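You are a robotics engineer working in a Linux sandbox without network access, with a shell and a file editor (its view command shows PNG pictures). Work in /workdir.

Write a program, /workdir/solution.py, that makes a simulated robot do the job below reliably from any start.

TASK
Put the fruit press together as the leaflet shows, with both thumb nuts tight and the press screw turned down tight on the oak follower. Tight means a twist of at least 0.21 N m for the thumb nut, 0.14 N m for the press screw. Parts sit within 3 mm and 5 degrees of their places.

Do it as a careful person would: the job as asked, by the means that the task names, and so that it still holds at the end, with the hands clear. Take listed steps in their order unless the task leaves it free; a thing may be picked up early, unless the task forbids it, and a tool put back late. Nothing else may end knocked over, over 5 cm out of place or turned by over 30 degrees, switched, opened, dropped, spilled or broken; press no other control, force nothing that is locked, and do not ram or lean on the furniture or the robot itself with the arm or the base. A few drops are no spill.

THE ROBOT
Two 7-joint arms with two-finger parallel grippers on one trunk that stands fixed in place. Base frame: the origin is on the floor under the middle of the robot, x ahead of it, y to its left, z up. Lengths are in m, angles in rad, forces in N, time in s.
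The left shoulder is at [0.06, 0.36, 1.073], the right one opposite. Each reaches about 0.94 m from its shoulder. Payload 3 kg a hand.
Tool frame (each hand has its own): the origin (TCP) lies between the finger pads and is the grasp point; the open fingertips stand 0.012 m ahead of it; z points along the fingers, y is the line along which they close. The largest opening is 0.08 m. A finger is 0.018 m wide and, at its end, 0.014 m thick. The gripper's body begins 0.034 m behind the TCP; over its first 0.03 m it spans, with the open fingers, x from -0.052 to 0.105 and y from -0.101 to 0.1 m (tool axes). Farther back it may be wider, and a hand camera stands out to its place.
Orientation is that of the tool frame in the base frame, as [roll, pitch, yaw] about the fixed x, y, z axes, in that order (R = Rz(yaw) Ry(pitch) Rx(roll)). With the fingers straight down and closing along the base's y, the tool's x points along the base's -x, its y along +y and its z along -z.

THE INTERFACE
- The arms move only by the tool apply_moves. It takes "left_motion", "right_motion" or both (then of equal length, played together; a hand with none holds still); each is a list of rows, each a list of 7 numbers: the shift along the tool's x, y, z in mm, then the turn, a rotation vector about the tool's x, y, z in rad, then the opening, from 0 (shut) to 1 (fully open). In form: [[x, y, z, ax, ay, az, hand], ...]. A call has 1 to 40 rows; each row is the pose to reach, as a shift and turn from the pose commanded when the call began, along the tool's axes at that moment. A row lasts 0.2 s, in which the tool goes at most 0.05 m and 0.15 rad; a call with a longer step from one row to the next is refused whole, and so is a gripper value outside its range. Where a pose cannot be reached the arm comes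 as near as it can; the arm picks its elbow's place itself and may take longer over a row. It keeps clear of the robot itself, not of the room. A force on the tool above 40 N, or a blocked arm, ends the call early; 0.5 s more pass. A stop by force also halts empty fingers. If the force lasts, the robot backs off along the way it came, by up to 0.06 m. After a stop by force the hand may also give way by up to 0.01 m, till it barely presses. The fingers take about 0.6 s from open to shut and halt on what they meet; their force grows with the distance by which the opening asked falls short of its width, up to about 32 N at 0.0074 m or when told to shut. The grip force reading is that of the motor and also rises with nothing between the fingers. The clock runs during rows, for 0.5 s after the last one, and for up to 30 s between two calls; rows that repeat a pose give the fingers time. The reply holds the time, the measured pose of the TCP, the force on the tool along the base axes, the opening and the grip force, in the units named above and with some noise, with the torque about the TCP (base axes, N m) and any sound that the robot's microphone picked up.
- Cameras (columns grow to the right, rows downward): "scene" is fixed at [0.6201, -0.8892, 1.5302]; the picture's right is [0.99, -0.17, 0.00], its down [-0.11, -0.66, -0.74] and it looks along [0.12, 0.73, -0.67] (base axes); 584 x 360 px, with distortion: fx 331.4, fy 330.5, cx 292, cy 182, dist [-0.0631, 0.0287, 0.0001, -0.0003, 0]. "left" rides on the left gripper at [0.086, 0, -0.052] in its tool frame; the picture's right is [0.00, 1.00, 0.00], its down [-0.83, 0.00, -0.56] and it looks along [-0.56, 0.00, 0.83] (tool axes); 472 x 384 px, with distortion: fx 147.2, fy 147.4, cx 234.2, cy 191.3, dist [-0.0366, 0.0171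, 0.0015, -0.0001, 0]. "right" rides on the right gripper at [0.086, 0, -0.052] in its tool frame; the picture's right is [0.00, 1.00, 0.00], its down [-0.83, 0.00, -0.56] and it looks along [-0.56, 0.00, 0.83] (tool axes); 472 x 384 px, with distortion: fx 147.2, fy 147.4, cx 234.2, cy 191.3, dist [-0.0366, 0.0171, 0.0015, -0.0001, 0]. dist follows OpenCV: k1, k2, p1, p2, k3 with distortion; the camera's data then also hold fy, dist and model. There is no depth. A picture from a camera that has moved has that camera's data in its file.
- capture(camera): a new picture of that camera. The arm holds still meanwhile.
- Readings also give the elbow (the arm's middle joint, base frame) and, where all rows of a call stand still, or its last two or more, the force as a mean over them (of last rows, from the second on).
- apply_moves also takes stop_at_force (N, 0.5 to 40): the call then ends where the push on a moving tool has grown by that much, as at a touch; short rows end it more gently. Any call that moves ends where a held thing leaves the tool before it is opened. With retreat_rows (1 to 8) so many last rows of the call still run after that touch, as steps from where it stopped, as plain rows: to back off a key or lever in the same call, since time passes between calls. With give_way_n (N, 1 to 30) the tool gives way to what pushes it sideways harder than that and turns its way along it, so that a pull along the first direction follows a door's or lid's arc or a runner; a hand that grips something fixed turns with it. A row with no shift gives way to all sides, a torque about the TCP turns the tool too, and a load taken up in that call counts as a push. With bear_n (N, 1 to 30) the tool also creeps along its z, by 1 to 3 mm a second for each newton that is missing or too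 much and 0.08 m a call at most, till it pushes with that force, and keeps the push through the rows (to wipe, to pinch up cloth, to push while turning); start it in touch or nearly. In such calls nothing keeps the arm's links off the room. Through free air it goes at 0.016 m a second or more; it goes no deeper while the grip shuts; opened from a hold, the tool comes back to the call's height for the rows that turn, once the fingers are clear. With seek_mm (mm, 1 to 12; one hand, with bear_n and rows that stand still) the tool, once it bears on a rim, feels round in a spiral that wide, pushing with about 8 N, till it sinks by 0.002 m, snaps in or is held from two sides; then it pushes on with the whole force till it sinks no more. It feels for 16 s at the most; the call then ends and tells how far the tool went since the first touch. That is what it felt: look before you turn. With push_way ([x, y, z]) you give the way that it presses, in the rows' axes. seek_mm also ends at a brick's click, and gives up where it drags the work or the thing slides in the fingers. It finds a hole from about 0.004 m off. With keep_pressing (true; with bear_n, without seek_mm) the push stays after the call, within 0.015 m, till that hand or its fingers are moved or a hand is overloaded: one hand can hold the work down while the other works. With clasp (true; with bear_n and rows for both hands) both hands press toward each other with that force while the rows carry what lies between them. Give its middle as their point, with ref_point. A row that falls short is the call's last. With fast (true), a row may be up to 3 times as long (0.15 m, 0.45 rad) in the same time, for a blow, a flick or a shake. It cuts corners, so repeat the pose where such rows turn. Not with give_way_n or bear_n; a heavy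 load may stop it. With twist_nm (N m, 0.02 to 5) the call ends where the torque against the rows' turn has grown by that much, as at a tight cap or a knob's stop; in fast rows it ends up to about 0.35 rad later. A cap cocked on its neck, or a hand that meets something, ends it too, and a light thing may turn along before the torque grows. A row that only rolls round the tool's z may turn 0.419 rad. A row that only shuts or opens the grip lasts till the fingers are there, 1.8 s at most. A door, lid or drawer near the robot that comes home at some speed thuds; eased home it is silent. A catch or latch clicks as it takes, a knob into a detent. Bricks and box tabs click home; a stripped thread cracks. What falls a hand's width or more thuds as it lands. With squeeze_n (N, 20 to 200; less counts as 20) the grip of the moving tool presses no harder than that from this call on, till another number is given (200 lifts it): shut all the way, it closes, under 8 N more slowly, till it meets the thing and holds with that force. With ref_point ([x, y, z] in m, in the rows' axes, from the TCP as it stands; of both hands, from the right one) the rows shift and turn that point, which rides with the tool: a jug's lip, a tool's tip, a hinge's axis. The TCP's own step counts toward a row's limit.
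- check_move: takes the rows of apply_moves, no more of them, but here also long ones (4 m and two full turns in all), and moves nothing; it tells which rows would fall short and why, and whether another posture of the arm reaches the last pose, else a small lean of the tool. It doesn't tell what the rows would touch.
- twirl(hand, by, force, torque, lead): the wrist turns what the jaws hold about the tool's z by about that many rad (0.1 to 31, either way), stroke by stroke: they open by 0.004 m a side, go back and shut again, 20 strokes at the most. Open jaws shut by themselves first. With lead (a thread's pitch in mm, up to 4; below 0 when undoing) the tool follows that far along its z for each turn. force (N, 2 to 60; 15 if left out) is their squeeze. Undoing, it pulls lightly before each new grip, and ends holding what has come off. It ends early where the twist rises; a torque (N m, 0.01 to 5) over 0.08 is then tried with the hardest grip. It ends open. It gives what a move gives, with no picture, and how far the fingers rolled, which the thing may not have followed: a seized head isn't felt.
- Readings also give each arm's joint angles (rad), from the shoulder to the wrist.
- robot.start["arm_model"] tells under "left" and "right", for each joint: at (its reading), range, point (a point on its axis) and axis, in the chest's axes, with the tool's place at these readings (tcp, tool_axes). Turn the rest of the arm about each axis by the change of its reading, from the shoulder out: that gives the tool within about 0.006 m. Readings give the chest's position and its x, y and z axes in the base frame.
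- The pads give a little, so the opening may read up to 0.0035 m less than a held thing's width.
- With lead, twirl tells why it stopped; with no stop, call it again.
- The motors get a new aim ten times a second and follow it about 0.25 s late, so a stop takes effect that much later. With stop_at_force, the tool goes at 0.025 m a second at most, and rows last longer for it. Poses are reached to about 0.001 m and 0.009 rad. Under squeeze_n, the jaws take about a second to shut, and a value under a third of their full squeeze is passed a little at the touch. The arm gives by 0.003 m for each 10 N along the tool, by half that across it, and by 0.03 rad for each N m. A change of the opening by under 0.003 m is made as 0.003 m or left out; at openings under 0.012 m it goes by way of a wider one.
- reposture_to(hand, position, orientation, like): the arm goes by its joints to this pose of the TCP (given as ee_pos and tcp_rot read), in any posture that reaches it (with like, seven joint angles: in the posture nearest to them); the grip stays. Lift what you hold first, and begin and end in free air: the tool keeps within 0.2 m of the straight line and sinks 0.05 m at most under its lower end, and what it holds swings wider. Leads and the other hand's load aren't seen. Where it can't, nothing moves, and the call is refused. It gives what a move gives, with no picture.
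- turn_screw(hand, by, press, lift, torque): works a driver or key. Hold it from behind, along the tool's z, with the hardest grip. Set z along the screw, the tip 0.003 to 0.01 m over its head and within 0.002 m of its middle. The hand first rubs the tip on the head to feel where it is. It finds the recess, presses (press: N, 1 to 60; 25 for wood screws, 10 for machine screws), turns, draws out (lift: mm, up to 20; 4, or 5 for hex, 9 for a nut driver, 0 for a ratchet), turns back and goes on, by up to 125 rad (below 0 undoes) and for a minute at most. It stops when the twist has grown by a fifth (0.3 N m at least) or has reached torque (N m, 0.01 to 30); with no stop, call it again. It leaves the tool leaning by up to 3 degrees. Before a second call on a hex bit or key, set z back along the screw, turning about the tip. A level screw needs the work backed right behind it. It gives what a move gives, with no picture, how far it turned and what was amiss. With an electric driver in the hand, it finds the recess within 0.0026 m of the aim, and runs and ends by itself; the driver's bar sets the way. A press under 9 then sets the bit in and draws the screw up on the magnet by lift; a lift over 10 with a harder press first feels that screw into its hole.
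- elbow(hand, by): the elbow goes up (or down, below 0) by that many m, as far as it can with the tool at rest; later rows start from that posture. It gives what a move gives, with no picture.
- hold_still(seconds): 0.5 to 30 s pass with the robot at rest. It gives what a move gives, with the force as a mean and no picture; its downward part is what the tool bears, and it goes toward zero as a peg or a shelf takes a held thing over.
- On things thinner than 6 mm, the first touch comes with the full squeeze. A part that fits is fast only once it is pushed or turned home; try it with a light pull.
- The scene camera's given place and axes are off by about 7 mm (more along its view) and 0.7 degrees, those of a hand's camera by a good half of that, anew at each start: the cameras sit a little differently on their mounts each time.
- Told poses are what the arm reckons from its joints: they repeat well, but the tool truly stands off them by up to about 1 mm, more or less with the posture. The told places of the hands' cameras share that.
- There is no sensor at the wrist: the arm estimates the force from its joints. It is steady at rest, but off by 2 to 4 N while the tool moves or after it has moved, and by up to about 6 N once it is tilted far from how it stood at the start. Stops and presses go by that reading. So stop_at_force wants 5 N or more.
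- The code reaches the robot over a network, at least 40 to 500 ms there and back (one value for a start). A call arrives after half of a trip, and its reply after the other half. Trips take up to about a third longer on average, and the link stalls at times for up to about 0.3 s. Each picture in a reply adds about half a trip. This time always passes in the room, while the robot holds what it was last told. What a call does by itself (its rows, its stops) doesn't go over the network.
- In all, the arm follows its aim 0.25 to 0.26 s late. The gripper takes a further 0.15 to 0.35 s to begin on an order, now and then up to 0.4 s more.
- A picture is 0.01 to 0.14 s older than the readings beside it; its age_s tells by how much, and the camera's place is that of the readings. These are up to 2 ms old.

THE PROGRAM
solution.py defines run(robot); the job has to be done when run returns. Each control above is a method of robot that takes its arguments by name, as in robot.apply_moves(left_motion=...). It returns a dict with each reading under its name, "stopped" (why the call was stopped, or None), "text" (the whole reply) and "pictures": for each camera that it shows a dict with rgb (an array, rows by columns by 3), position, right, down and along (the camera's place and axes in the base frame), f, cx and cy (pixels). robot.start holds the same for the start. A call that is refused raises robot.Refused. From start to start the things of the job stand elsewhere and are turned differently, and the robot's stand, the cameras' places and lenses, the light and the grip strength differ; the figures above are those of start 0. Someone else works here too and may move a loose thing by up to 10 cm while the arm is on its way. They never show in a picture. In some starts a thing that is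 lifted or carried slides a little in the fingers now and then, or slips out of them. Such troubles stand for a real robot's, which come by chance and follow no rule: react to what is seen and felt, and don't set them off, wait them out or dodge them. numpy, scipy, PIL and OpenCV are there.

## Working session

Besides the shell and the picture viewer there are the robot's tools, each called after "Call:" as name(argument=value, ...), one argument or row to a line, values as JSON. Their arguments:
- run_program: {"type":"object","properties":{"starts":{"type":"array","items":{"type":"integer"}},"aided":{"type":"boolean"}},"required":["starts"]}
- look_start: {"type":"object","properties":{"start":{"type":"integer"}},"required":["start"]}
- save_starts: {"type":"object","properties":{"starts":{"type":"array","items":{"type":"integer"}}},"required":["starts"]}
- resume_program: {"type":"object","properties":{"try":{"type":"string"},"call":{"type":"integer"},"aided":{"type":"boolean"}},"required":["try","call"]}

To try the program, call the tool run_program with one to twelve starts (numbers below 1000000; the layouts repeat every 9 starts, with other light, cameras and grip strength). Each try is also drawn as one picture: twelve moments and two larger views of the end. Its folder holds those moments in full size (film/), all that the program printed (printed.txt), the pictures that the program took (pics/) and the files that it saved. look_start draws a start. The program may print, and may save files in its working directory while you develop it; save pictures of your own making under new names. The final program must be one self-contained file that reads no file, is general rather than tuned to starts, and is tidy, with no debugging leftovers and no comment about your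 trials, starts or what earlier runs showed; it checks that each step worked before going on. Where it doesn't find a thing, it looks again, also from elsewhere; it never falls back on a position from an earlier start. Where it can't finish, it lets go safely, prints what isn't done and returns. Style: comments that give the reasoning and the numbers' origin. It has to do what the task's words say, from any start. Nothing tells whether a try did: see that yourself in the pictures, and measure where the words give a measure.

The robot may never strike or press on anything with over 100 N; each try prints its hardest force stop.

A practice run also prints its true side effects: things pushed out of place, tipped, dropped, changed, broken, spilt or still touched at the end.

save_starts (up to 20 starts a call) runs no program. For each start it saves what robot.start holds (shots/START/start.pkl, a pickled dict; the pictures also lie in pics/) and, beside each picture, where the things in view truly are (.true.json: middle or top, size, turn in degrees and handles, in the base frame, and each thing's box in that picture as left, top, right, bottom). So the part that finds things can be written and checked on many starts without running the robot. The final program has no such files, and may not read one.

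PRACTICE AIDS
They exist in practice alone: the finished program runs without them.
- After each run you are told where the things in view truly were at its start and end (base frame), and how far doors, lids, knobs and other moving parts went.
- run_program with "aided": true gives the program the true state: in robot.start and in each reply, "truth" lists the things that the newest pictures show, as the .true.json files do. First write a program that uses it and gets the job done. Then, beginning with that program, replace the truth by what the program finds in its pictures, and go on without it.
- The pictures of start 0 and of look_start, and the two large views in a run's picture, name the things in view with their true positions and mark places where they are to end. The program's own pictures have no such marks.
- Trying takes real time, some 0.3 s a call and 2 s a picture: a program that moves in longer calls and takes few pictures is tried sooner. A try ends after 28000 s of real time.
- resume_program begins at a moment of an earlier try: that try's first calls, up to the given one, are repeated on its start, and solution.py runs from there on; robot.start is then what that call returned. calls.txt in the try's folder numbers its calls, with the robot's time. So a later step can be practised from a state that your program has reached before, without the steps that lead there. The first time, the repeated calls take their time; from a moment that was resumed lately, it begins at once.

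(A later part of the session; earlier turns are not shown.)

```bash
cd /workdir; cat src/b_parts.py; cat src/c_vision.py
```

```text
# ----------------------------------------------------------------------------------------------
# The parts. Sizes were measured on the parts; z = 0 is the face on which a part stands.
# ----------------------------------------------------------------------------------------------

STAVES = 11
STAVE_SIZE, STAVE_HEIGHT = (0.012, 0.032), 0.105
SOCKET_RADIUS, SOCKET_TOP, WELL_FLOOR, WELL_RADIUS = 0.066, 0.0484, 0.030, 0.056
ROD_SPAN, POST_TOP, ROD_TOP = 0.125, 0.100, 0.2055
DISC_HEIGHT, HOOP_HEIGHT, FOLLOWER_HEIGHT, SLEEVE_HEIGHT = 0.017, 0.021, 0.118, 0.072
BAR_HEIGHT, BOSS_TOP, NUT_HEIGHT, SCREW_HEIGHT = 0.018, 0.026, 0.016, 0.1
RACK_SLOTS = [(x, y) for x in (-0.052, 0, 0.052) for y in (-0.031, 0.031)]
RACK_FLOOR, RACK_TOP, STAND_TOP = 0.008, 0.0262, 0.012
STAND_PEGS, STAND_SCREW = (-0.052, -0.008), 0.04


def base_shape():
    """The axis of the basket is z, and x points away from the spout, at the first socket."""
    shape = Shape().ring_block(WELL_RADIUS, 0.079, 0.02, SOCKET_TOP, RED).ring_block(0.099, 0.1028, 0.02, 0.0508, RED)
    shape.block(circle(0.1), 0.02, WELL_FLOOR, RED).rim(0.1028, 0.0508)
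    shape.add_spots(np.vstack([circle(0.03, count=4), circle(0.09, count=12)]) + WELL_FLOOR * UP, RED)
    for angle in TURN * np.arange(STAVES) / STAVES:
        shape.slot(rectangle(STAVE_SIZE, SOCKET_RADIUS * heading(angle)[:2], angle), SOCKET_TOP)
    shape.block(rectangle((0.04, 0.024), (-0.113, 0)), 0.027, 0.04, RED)
    shape.add_spots([[-0.112, 0, 0.032], [-0.125, 0, 0.032]], RED)
    for y in -ROD_SPAN, ROD_SPAN:
        shape.join(Shape(bevel=0.0015).prism(rectangle((0.1685, 0.0265)), 0, 0.013, RED), frame((0, 1.006 * y, 0)))
        shape.block(rectangle((0.03, 0.0456), (0, 0.974 * y)), 0, 0.027, RED)
        shape.drum(0.0112, 0.027, POST_TOP, RED, (0, y))
        shape.block(circle(0.004, (0, y)), POST_TOP, ROD_TOP).barrels.append((0, y, POST_TOP, ROD_TOP, 0.0038))
        shape.rim(0.0036, ROD_TOP, (0, y), widths=(0, 1))
    return shape


def disc_shape():
    shape = Shape().drum(0.0547, 0, 0.003, MIRROR, ends=PALE).drum(0.0105, 0.003, DISC_HEIGHT, MIRROR)
    shape.add_spots(circle(0.05, count=12) + 0.003 * UP, PALE)
    return shape


def hoop_shape():
    """A wall that goes round the staves, and on top a flange that rests on them."""
    shape = Shape().ring_block(0.0745, 0.0785, 0, 0.018, BLACK).ring_block(0.0613, 0.078, 0.018, HOOP_HEIGHT, BLACK)
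    shape.rim(0.0785, 0, facing=-1).rim(0.078, HOOP_HEIGHT, widths=(0.016, HOOP_HEIGHT))
    shape.rim(0.0745, 0, facing=-1, side=-1, widths=(0.004, 0.018)).rim(0.0613, 0.018, facing=-1, side=-1, widths=(0, 0))
    shape.rim(0.0613, HOOP_HEIGHT, side=-1).barrels.append((0, 0, 0, HOOP_HEIGHT, 0.0782))
    shape.add_spots(circle(0.069, count=12) + HOOP_HEIGHT * UP, BLACK)
    return shape


def bar_shape():
    shape = Shape().prism(rectangle((0.2855, 0.034)), 0, BAR_HEIGHT, RED)
    shape.drum(0.015, BAR_HEIGHT, BOSS_TOP, BRASS, bore=0.0072)
    for x in -ROD_SPAN, ROD_SPAN:
        shape.hole(0.0045, BAR_HEIGHT, (x, 0))
        shape.add_spots([[x * share, 0, BAR_HEIGHT] for share in (0.3, 0.55)], RED)
    return shape


def screw_shape():
    """The knob is a hexagon with cut corners; two of its flats face along y."""
    knob = np.vstack([carry(frame(yaw=TURN * (k + 0.5) / 6), [[0.025, -0.01, 0], [0.025, 0.01, 0]]) for k in range(6)])
    return Shape().drum(0.006, 0, 0.085, MIRROR).prism(knob, 0.085, 0.098, BLACK)


def rack_shape():
    shape = Shape().prism(rectangle((0.1475, 0.119)), 0, RACK_TOP, WALNUT)
    for slot in RACK_SLOTS:
        shape.slot(rectangle((0.014, 0.034), slot), RACK_TOP)
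    return shape


def stand_shape():
    shape = Shape().prism(rectangle((0.14, 0.07)), 0, STAND_TOP, WALNUT)
    return shape.drum(0.02, STAND_TOP, 0.038, WALNUT, (STAND_SCREW, 0))


BASE, DISC, HOOP, BAR = base_shape(), disc_shape(), hoop_shape(), bar_shape()
SCREW, RACK, STAND = screw_shape(), rack_shape(), stand_shape()
STAVE = Shape(bevel=0.0024).prism(rectangle(STAVE_SIZE), 0, STAVE_HEIGHT, OAK)
FOLLOWER = Shape().drum(0.058, 0, 0.015, OAK).drum(0.0148, 0.015, FOLLOWER_HEIGHT, OAK, ends=PALE)
SLEEVE = Shape().drum(0.011, 0, SLEEVE_HEIGHT, MIRROR, bore=0.0043)
NUT = Shape().drum(0.009, 0, 0.0055, BRASS).drum(0.0147, 0.0055, NUT_HEIGHT, BRASS, bore=0.004)


def finger_shape(opening):
    """Both fingers in the tool frame, for an opening in m; they widen toward the palm."""
    shape = Shape()
    for side in -1, 1:
        shape.block(rectangle((0.018, 0.014), (0, side * (opening / 2 + 0.007))), -0.012, 0.012)
        shape.block(rectangle((0.02, 0.017), (0, side * (opening / 2 + 0.013))), -0.024, -0.012)
        shape.block(rectangle((0.02, 0.016), (0, side * (opening / 2 + 0.019))), -0.034, -0.024)
    return shape


def body_shape():
    """The gripper's body, the block on its back, the camera on its arm, and the wrist, in the tool frame."""
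    shape = Shape().block(rectangle((0.046, 0.204)), -0.05, -0.034).block(rectangle((0.06, 0.204)), -0.115, -0.05)
    shape.block(rectangle((0.025, 0.036), (-0.0405, 0)), -0.087, -0.045)
    shape.block(rectangle((0.036, 0.03), (0.09, 0)), -0.088, -0.049)
    shape.block(rectangle((0.05, 0.03), (0.05, 0)), -0.11, -0.08)
    return shape.block(circle(0.047), -0.29, -0.1).block(rectangle((0.05, 0.18)), -0.155, -0.11)


BODY = body_shape()
# The forearm's end, round the axis of the sixth joint; it bulges toward the robot's middle.
KNUCKLES = {side: Shape().block(circle(0.052), *ends).block(rectangle((0.1, 0.088), (0, -0.044)), -0.052, 0.052)
            for side, ends in (('left', (-0.13, 0.055)), ('right', (-0.055, 0.13)))}
FINGERS_DOWN = np.diag([-1.0, 1, -1, 1])
ANY_YAW = tuple(TURN * np.arange(24) / 24)


@dataclass(frozen=True)
class Kind:
    """How a kind of part is taken and put in."""

    shape: Shape
    width: float  # between the pads
    opening: float  # of the fingers on their way to it and from it
    floor: float  # height of the fingertips on the part
    yaws: tuple  # of the hand on the part
    seats: list  # its places on the base
    tops: list  # spots at which the fingers can press it home
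    entry: float  # height over its seat at which it first meets the other parts
    mouth: float  # the same for the narrow way in
    guided: float  # the same for where it can be let go
    last: float = 0.0  # the same for where its thread begins, or the fingers come down on the staves
    offsets: tuple = (0.0,)  # of the grip from the part's axis
    lead: float = 0.0  # of its thread, in mm
    torque: float = 0.0  # in N m, at which the task calls it tight
    reversible: bool = False  # whether it is the same either way up
    stands: bool = True  # whether it can be stood on the bench
    pinches: tuple = ()  # more ways to take it when it has fallen: floor, width and yaws


def grip_at(floor, yaw, lean, offset):
    """The tool's pose on a part, with the fingertips' lowest corner at the height of floor.

    The pads' middle, 6 mm behind their ends, lies on the part's axis or by offset beside it.
    """
    height = floor + 0.006 * abs(np.cos(lean)) + 0.009 * abs(np.sin(lean))
    return frame(yaw=yaw) @ frame((0, offset, height), turn=(0, -lean, 0)) @ FINGERS_DOWN @ frame((0, 0, -0.006))


def on_rods(height):
    return [frame((0, y, height)) for y in (ROD_SPAN, -ROD_SPAN)]


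# The parts stack: staves and disc stand at the floor's level, the bar lies on the sleeves.
STAVE_TOP, BAR_LEVEL = WELL_FLOOR + STAVE_HEIGHT, POST_TOP + SLEEVE_HEIGHT
FOLLOWER_LEVEL = WELL_FLOOR + DISC_HEIGHT + 0.0005
SOCKETS = [frame(SOCKET_RADIUS * heading(angle) + WELL_FLOOR * UP, angle) for angle in TURN * np.arange(STAVES) / STAVES]
# In the order of the leaflet's steps.
KINDS = {
    'drain disc': Kind(DISC, 0.021, 0.04, 0.0045, ANY_YAW, [frame(WELL_FLOOR * UP)], [DISC_HEIGHT * UP],
                       entry=0.0185, mouth=0.0185, guided=0.008),
    'stave': Kind(STAVE, 0.012, 0.024, 0.084, (TURN / 4, -TURN / 4), SOCKETS, [STAVE_HEIGHT * UP],
                  entry=STAVE_HEIGHT, mouth=0.0185, guided=0.012, reversible=True,
                  pinches=tuple((z, width, (yaw, yaw + TURN / 2)) for z in (0.004, 0.024, 0.043, 0.062, 0.082)
                                for width, yaw in zip(STAVE_SIZE, (TURN / 4, 0)))),
    'hoop': Kind(HOOP, 0.017, 0.034, 0.011, ANY_YAW, [frame((STAVE_TOP - 0.018) * UP)],
                 circle(0.069, count=3, phase=TURN / 4) + HOOP_HEIGHT * UP,
                 entry=0.018, mouth=0.018, guided=0.0155, last=0.008, offsets=(0.069, -0.069)),
    'follower': Kind(FOLLOWER, 0.03, 0.05, 0.094, ANY_YAW, [frame(FOLLOWER_LEVEL * UP)], [FOLLOWER_HEIGHT * UP],
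                     entry=0.091, mouth=0.091, guided=0.03, pinches=((0.07, 0.03, ANY_YAW),)),
    'sleeve': Kind(SLEEVE, 0.022, 0.036, 0.056, ANY_YAW, on_rods(POST_TOP), [],
                   entry=0.1055, mouth=0.1055, guided=0.07, last=0.013, reversible=True,
                   pinches=tuple((z, 0.022, ANY_YAW) for z in (0, 0.012, 0.027, 0.042))),
    'crossbar': Kind(BAR, 0.034, 0.05, 0.002, (0, TURN / 2), [frame(BAR_LEVEL * UP, TURN / 4)],
                     [(x, 0, BAR_HEIGHT) for x in (0.09, -0.09)], entry=0.0335, mouth=0.0335, guided=0.016),
    'thumb nut': Kind(NUT, 0.029, 0.045, 0.003, ANY_YAW, on_rods(BAR_LEVEL + BAR_HEIGHT), [NUT_HEIGHT * UP],
                      entry=0.0157, mouth=0.0157, guided=0.012, last=0.006, lead=1.25, torque=0.21),
    'press screw': Kind(SCREW, 0.0505, 0.068, 0.08, ANY_YAW[::2], [frame((FOLLOWER_LEVEL + FOLLOWER_HEIGHT) * UP)],
                        [SCREW_HEIGHT * UP], entry=0.033, mouth=0.033, guided=0.022, last=0.016, lead=3, torque=0.14,
                        stands=False, pinches=((0.06, 0.012, ANY_YAW[::2]),)),
}


def righted(part):
    """The same part, told the right way up if both its ends are alike."""
    return part.overturned() if KINDS[part.name].reversible and part.tilt > TURN / 4 else part


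# ----------------------------------------------------------------------------------------------
# Seeing
# ----------------------------------------------------------------------------------------------

# Colours as log(R / G), log(G / B) and log brightness, less those of the bench: middles and half widths.
COLOURS = {RED: ((1.15, 0.07, -0.5), (0.7, 0.25, 2)), OAK: ((0.29, 0.38, 0), (0.15, 0.19, 1)),
           WALNUT: ((0.17, 0.19, -0.4), (0.11, 0.13, 0.9)), BRASS: ((0.27, 0.85, -0.2), (0.2, 0.48, 1.2)),
           PALE: ((0.05, 0.06, 0.45), (0.12, 0.12, 0.48)), BLACK: ((0.04, 0.02, -0.9), (0.13, 0.13, 0.62)),
           GREY: ((0, 0, -0.1), (0.09, 0.09, 0.6))}
FOUND = 0.3  # a part that is there scores 0.4 to 0.8, anything else under 0.2 as a rule
STILL_THERE = 0.18  # where a part is expected, less proof will do


class Eye:
    """A hand camera: how it truly sits on its mount, and what the bench's grey looks like to it."""

    def __init__(self):
        self.correction = np.eye(4)
        self.grey = None


class View:
    """One picture, freed of distortion, with its edge and colour maps."""

    def __init__(self, picture, eye, hand):
        self.eye, self.hand = eye, hand
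        self.told = frame(picture['position'])
        self.told[:3, :3] = Rotation.from_matrix(np.c_[picture['right'], picture['down'], picture['along']]).as_matrix()
        self.focal = np.array([picture['f'], picture.get('fy', picture['f'])])
        self.centre = np.array([picture['cx'], picture['cy']])
        lens = np.array([[self.focal[0], 0, self.centre[0]], [0, self.focal[1], self.centre[1]], [0, 0, 1]])
        self.size = np.array(picture['rgb'].shape[1::-1])
        maps = cv2.initUndistortRectifyMap(lens, np.array(picture.get('dist', [0.0] * 5), float), None, lens,
                                           tuple(int(n) for n in self.size), cv2.CV_32FC1)
        image = cv2.remap(picture['rgb'].astype(np.float32), *maps, cv2.INTER_CUBIC, borderMode=cv2.BORDER_REPLICATE)
        # Lower down the picture shows only the gripper's body.
        self.size[1] = self.centre[1] + 0.75 * self.focal[1]
        self.image = image[:self.size[1]].clip(0, 255)
        self.slope_u, self.slope_v = (cv2.Scharr(self.image, -1, *way) / 32 for way in ((1, 0), (0, 1)))
        self.ways, self.colours = self.edge_map(), self.colour_maps()

    def edge_map(self):
        """The way of each edge as a doubled angle; the strength levels off above the grain's.

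        Colour counts double, since wood and bench differ more in colour than in brightness.
        """
        level = self.image.mean(2, keepdims=True)
        image = level + 2 * cv2.GaussianBlur(self.image - level, (0, 0), 0.7)
        u, v = (cv2.Scharr(image, -1, *way) / 32 for way in ((1, 0), (0, 1)))
        uu, vv, uv = (u * u).mean(2), (v * v).mean(2), (u * v).mean(2)
        return np.dstack([uu - vv, 2 * uv]) / (uu + vv + 1 + 4 * np.percentile(uu + vv, 25))[..., None]

    def colour_maps(self):
        light = np.log(cv2.GaussianBlur(self.image, (0, 0), 0.7) + 6)
        level = light.mean(2)
        tint = np.dstack([light[..., :2] - light[..., 1:], level])
        if self.eye.grey is None:
            # The bench is the commonest grey in a first view from above.
            greys = tint[:int(0.8 * len(tint))].reshape(-1, 3)
            self.eye.grey = np.median(greys[np.abs(greys[:, :2]).max(1) < 0.25], 0)
        maps = [1 / (1 + (((tint - self.eye.grey - middle) / width) ** 2).sum(2) ** 2)
                for middle, width in COLOURS.values()]
        maps.append(np.clip((cv2.GaussianBlur(level, (0, 0), 4) - level) / 0.2, 0, 1))
        return [m.astype(np.float32) for m in maps]

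    @property
    def pose(self):
        return self.told @ self.eye.correction

    def pixels(self, points):
        """Where points in the camera's axes show, and whether they are in the picture."""
        depth = np.maximum(points[..., 2:], 1e-3)
        pixels = points[..., :2] / depth * self.focal + self.centre
        return pixels, (depth[..., 0] > 0.01) & ((pixels > 6) & (pixels < self.size - 7)).all(-1)

    @staticmethod
    def across(points, tangents):
        """Unit normals, in the picture, of edges given in the camera's axes."""
        way = unit(tangents[..., :2] * points[..., 2:] - points[..., :2] * tangents[..., 2:])
        return np.stack([-way[..., 1], way[..., 0]], -1)

    def visible(self, thing, others):
        """The edges and colour spots of a thing that nothing known hides, in the thing's own axes."""
        eye = (inverse(thing.pose) @ self.pose)[:3, 3]
        edges, spots = thing.shape.outline(eye, self.focal[0]), thing.shape.spots
        points = np.vstack([edges[:, :3], spots[:, :3]])
        seen = self.pixels(carry(inverse(self.pose) @ thing.pose, points))[1]
        seen[seen] = ~thing.shape.hides(points[seen], eye, -0.001)
        for other in [self.hand, *others]:
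            if other.original is not thing.original:
                into = inverse(other.pose)
                seen[seen] = ~other.shape.hides(carry(into @ thing.pose, points[seen]), (into @ self.pose)[:3, 3], 0.001)
        return edges[seen[:len(edges)]], spots[seen[len(edges):]]

    def evidence(self, edges, spots, poses):
        """For many poses of a thing: the sums of edge and of colour agreement, and their counts."""
        into = (inverse(self.pose) @ poses).astype(np.float32)
        turn, shift = into[:, :3, :3].transpose(0, 2, 1), into[:, None, :3, 3]
        sums = np.zeros((4, len(poses)))
        if len(edges):
            points = edges[:, :3].astype(np.float32) @ turn + shift
            pixels, inside = self.pixels(points)
            u, v = np.moveaxis(self.across(points, edges[:, 3:6].astype(np.float32) @ turn), -1, 0)
            ways = lookup(self.ways, pixels)
            sums[0] = ((ways[..., 0] * (u * u - v * v) + ways[..., 1] * 2 * u * v) * inside).sum(1)
            sums[1] = inside.sum(1)
        for colour in np.unique(spots[:, 3]):
            pixels, inside = self.pixels(spots[spots[:, 3] == colour, :3].astype(np.float32) @ turn + shift)
            sums[2] += (lookup(self.colours[int(colour)], pixels) * inside).sum(1)
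            sums[3] += inside.sum(1)
        return sums

    def find_edges(self, edges, pose, reach):
        """Looks across each edge for the picture's own: the pixels found, their normals and weights."""
        into = inverse(self.pose) @ pose
        points = carry(into, edges[:, :3])
        pixels, _ = self.pixels(points)
        normals = self.across(points, edges[:, 3:6] @ into[:3, :3].T)
        dark = np.sign(((self.pixels(points + 1e-4 * edges[:, 6:] @ into[:3, :3].T)[0] - pixels) * normals).sum(1))
        steps = np.arange(-reach - 0.25, reach + 0.3, 0.25)
        line = pixels[:, None] + steps[:, None] * normals[:, None]
        slope = (lookup(self.slope_u, line, cv2.INTER_CUBIC) * normals[:, :1, None]
                 + lookup(self.slope_v, line, cv2.INTER_CUBIC) * normals[:, 1:, None])
        strength = np.where(dark[:, None] == 0, length(slope), -dark[:, None] * slope.sum(2) / np.sqrt(3))
        before, middle, after = strength[:, :-2], strength[:, 1:-1], strength[:, 2:]
        merit = np.where((middle >= before) & (middle > after), middle, 0) * np.exp(-(steps[1:-1] / reach) ** 2)
        best = np.arange(len(edges)), merit.argmax(1)
        bend = np.minimum(before[best] - 2 * middle[best] + after[best], -1e-6)
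        offsets = steps[1:-1][best[1]] + 0.125 * np.clip((before[best] - after[best]) / bend, -1, 1)
        # Slopes under 4 grey levels a pixel are grain; from 16 on an edge counts in full.
        weights = np.where(merit[best] > 0, np.clip((middle[best] - 4) / 12, 0, 1), 0)
        return pixels + offsets[:, None] * normals, normals, weights


def lookup(image, pixels, how=cv2.INTER_LINEAR):
    return cv2.remap(image, np.clip(pixels, -9, 9999).astype(np.float32), None, how)


def scores(views, samples, poses):
    """How well the pictures bear out each pose, from 0 to 1: edge agreement, scaled by that of colour."""
    result = []
    for chunk in np.array_split(poses, len(poses) // 2000 + 1):
        edge, edge_count, colour, colour_count = sum(view.evidence(*sample, chunk) for view, sample in zip(views, samples))
        # The added counts keep a few lucky points from passing for a whole part.
        result.append(edge / (edge_count + 5) * (0.3 + 0.7 * (colour + 0.5) / (colour_count + 1)))
    return np.concatenate(result)


def score(views, thing, others):
    return scores(views, [view.visible(thing, others) for view in views], thing.pose[None])[0]


def fit(views, thing, others, spread, pivot=None, eye_spread=(0,) * 6, reaches=(3, 2, 1.5, 1.5)):
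    """Moves a thing till its edges lie on those of the pictures, and returns its pose.

    spread: how far it may plausibly shift and turn, in the axes of pivot; 0 holds that freedom.
    eye_spread: the same for the camera on its mount, which is then corrected along with it.
    """
    pivot = frame(thing.place) if pivot is None else pivot
    spread = np.r_[spread, eye_spread]
    eye, start = views[0].eye, views[0].eye.correction
    change, pose = np.zeros(12), thing.pose
    for reach in reaches:
        samples = [view.visible(thing.at(pose), others)[0] for view in views]
        found = [(view, edges[:, :3], *view.find_edges(edges, pose, reach))
                 for view, edges in zip(views, samples) if len(edges)]
        for _ in range(4):
            # Gauss-Newton steps in units of the spread; an edge is taken to be good to a pixel.
            normal, pull = np.eye(12), -change / np.maximum(spread, 1e-9)
            for view, points, pixels, normals, weights in found:
                into = inverse(view.pose)
                points = carry(into @ pose, points)
                misses = ((view.pixels(points)[0] - pixels) * normals).sum(1)
                slope = normals * view.focal / points[:, 2:]
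                slope = np.c_[slope, -(slope * points[:, :2]).sum(1) / points[:, 2]]
                axes, origin = (into @ pivot)[:3, :3], carry(into @ pivot, change[:3])
                rates = np.c_[slope @ axes, np.cross(points - origin, slope) @ axes, -slope, -np.cross(points, slope)] * spread
                weights = weights / (1 + (misses / (0.3 * reach)) ** 2)
                normal += rates.T @ (rates * weights[:, None])
                pull -= rates.T @ (misses * weights)
            change += np.linalg.solve(normal, pull) * spread
            pose = pivot @ frame(change[:3], turn=change[3:6]) @ inverse(pivot) @ thing.pose
            eye.correction = start @ frame(change[6:9], turn=change[9:])
    return pose


def moved(pose, pivot, changes):
    """A pose after each of many changes: three shifts and three turns in the axes of pivot."""
    moves = np.tile(np.eye(4), (len(changes), 1, 1))
    moves[:, :3, :3], moves[:, :3, 3] = Rotation.from_rotvec(changes[:, 3:]).as_matrix(), changes[:, :3]
    return pivot @ moves @ (inverse(pivot) @ pose)


def variants(pose, pivot, *ranges):
    return moved(pose, pivot, np.stack(np.meshgrid(*ranges, indexing='ij'), -1).reshape(-1, 6))


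def span(half, step):
    count = int(round(half / step))
    return step * np.arange(-count, count + 1)


def match(views, thing, others, shift, turn, step=0.002):
    """The best pose of a thing on its support within a shift and a turn of where it is, and its score."""
    middle = thing.skin.mean(0)
    size = length((thing.skin - middle)[:, :2]).max()
    poses = variants(thing.pose, frame(middle), span(shift, step), span(shift, step), [0], [0], [0],
                     span(turn, 1.5 * step / size))
    marks = scores(views, [view.visible(thing, others) for view in views], poses)
    return poses[marks.argmax()], marks.max()


def settle(views, thing, others, shift, turn):
    """Like match, but to a fraction of a pixel."""
    pose, _ = match(views, thing, others, shift, turn)
    pose = fit(views, thing.at(pose), others, (0.003, 0.003, 0, 0, 0, 0.2 * turn))
    return pose, score(views, thing.at(pose), others)


def search(views, thing, others, middle, half, turn):
    """Looks for a thing all over a piece of the bench; returns its best pose and the score.

    turn: how far, either way, it may be turned from how it stands now.
    Its colours, on a coarse grid, pick the places at which its edges are then tried.
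    """
    step, size = 0.008, length(thing.shape.skin - thing.shape.skin.mean(0)).max()
    yaw_step = min(0.3, 2 * step / size)
    start = shifted(thing.pose, (middle - thing.skin.mean(0)) * (1, 1, 0))
    poses = variants(start, frame(middle), span(half[0], step), span(half[1], step), [0], [0], [0], span(turn, yaw_step))
    # Each of its colours has to show, so their shares are multiplied.
    spots = thing.shape.spots[~thing.shape.hides(thing.shape.spots[:, :3], thing.pose[2, :3], -0.0005)]
    marks = np.ones(len(poses))
    for colour in set(spots[:, 3]) - {HOLE}:
        sample = np.random.default_rng(0).permutation(spots[spots[:, 3] == colour])[:20]
        for chunk in np.array_split(np.arange(len(poses)), len(poses) // 20000 + 1):
            *_, agreement, count = sum(view.evidence([], sample, poses[chunk]) for view in views)
            marks[chunk] *= 0.1 + agreement / (count + 0.3 * len(sample))
    anchors = carry(inverse(start), middle + circle(0.5 * size * (turn > 0), count=2))
    ends = anchors @ poses[:, :3, :3].transpose(0, 2, 1) + poses[:, None, :3, 3]
    taken = cKDTree(np.vstack([other.skin[:, :2] for other in others] + [np.zeros(2)]))
    room = 0.3 * np.ptp(thing.shape.skin, axis=0)[:2].min()
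    marks[taken.query(ends.mean(1)[:, :2], distance_upper_bound=room)[0] < room] = 0
    found = []
    for _ in range(20):
        best = marks.argmax()
        found.append(match(views, thing.at(poses[best]), others, 1.6 * step, yaw_step * (turn > 0), 0.003))
        marks[length(ends - ends[best]).max(1) < 2.6 * step] = 0
    found.sort(key=lambda hit: -hit[1] * (taken.query(thing.at(hit[0]).middle[:2])[0] > room))
    return max((settle(views, thing.at(pose), others, 0.006, 0.1 * (turn > 0)) for pose, _ in found[:4]), key=lambda hit: hit[1])


class Clues:
    """Where a picture shows a shape's colours although nothing known explains them."""

    def __init__(self, view, shape, others, on_bench):
        self.view = view
        chosen = np.random.default_rng(0).permutation(len(shape.skin))[:80]
        self.points, self.coat = shape.skin[chosen].astype(np.float32), shape.coat[chosen].astype(np.float32)
        # The known things are painted from the back to the front, with their depth and colour.
        points = carry(inverse(view.pose), np.vstack([other.skin for other in others]))
        colours = np.concatenate([other.shape.coat[:, 3] for other in others])
        pixels, inside = view.pixels(points)
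        known = np.full((*view.image.shape[:2], 2), -1, np.float32)
        for k in sorted(np.flatnonzero(inside), key=lambda k: -points[k, 2]):
            radius = 0.6 * Shape.SKIN_SPACING * view.focal[0] / points[k, 2]
            cv2.circle(known, np.round(pixels[k]).astype(int), round(radius), (points[k, 2], colours[k]), -1)
        self.depth = np.where(known[..., 0] < 0, np.inf, known[..., 0]).astype(np.float32)
        beyond = (known[..., 0] < 0) & ~on_bench
        self.maps = {}
        for colour in set(self.coat[:, 3].astype(int)):
            # Steel that faces up mirrors the pale ceiling, but only in a streak.
            surprise = view.colours[PALE] - 0.25 if colour == MIRROR else view.colours[colour] - 0.4
            self.maps[colour] = np.where(beyond | (known[..., 1] == colour), np.minimum(surprise, 0.03), surprise)

    def likeness(self, poses):
        """For many poses of the shape: the sum of the clues over what would show of it."""
        into = (inverse(self.view.pose) @ poses).astype(np.float32)
        turn = into[:, :3, :3].transpose(0, 2, 1)
        points = self.points @ turn + into[:, None, :3, 3]
        pixels, inside = self.view.pixels(points)
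        shown = np.maximum(0, -np.einsum('npk,npk->np', self.coat[:, :3] @ turn, unit(points)))
        shown *= inside & (points[..., 2] < lookup(self.depth, pixels, cv2.INTER_NEAREST) + 0.012)
        shown *= np.where(self.coat[:, 3] == MIRROR, np.maximum(0, poses[:, 2, :3] @ self.coat[:, :3].T), 1)
        return sum((lookup(image, pixels) * shown) @ (self.coat[:, 3] == colour) for colour, image in self.maps.items())


def climb(thing, rate, shift, scales):
    """Shifts and turns a thing at random, by ever less, and keeps what rates best; returns it and its rating."""
    dice, size = np.random.default_rng(0), np.ptp(thing.shape.skin, axis=0) / 2
    # About each axis it is turned so far that its surface moves as much as by the shift.
    spread = shift / np.r_[1, 1, 1, np.hypot(np.roll(size, 1), np.roll(size, 2))]
    for scale in scales:
        pivot = shifted(thing.pose, thing.middle - thing.place)
        poses = moved(thing.pose, pivot, dice.normal(size=(500, 6)) * spread * np.linspace(0, scale, 500)[:, None])
        marks = rate(poses)
        thing = thing.at(poses[marks.argmax()])
    return thing, marks.max()


def sharpen(views, thing, others):
    """Brings a thing that is right to a few mm onto the pictures' edges, in all six freedoms."""
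    for shift in 0.005, 0.003:
        samples = [view.visible(thing, others) for view in views]
        thing, _ = climb(thing, partial(scores, views, samples), shift, (1, 0.7, 0.5))
    return thing.at(fit(views, thing, others, (0.002, 0.002, 0.002, 0.1, 0.1, 0.1), frame(thing.middle), reaches=(2, 1.5)))


def lay_out(views, thing, others, floor):
    """A thing in every way in which it can rest on a floor about where it is, each at its best fit."""
    rests, skin = thing.shape.rests, thing.shape.skin
    depths = ((thing.shape.corners - skin.mean(0) * UP) @ rests.T).max(0)
    for down in rests[np.unique(np.c_[rests[:, 2], 100 * depths].round(1), axis=0, return_index=True)[1]]:
        laid = thing.resting(down, floor)
        for pose in variants(laid.pose, frame(laid.middle), [0], [0], [0], [0], [0], ANY_YAW[::2]):
            yield thing.at(settle(views, thing.at(pose), others, 0.008, TURN / 24)[0])


def guess(clues, thing, relief, middle, half):
    """Likely poses of a thing that may stand, lie or lean anywhere near a place, the likeliest first."""
    dice, count, found = np.random.default_rng(0), 20000, []
    centre = carry(inverse(thing.pose), thing.middle)

    def rate(poses):
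        return np.concatenate([sum(clue.likeness(chunk) for clue in clues) for chunk in np.array_split(poses, len(poses) // 2000 + 1)])

    for tilts in np.zeros(count), dice.normal(TURN / 4, 0.3, count), np.arccos(dice.uniform(-1, 1, count)):
        poses = np.tile(np.eye(4), (count, 1, 1))
        poses[:, :3, :3] = Rotation.from_euler('ZYZ', np.insert(dice.uniform(0, TURN, (count, 2)), 1, tilts, 1)).as_matrix()
        places = middle + dice.uniform(-half, half, (count, 3))
        poses[:, :3, 3] = places - poses[:, :3, :3] @ centre
        poses[:, 2, 3] -= relief.clearance(clues[0].points @ poses[:, :3, :3].transpose(0, 2, 1) + poses[:, None, :3, 3])
        marks = rate(poses)
        for _ in range(6):
            best = marks.argmax()
            found.append(climb(thing.at(poses[best]), rate, 0.01, (1, 1, 0.7, 0.5, 0.3)))
            marks[length((places - places[best])[:, :2]) < half / 8] = -np.inf
    return [thing for thing, _ in sorted(found, key=lambda hit: -hit[1])]
```

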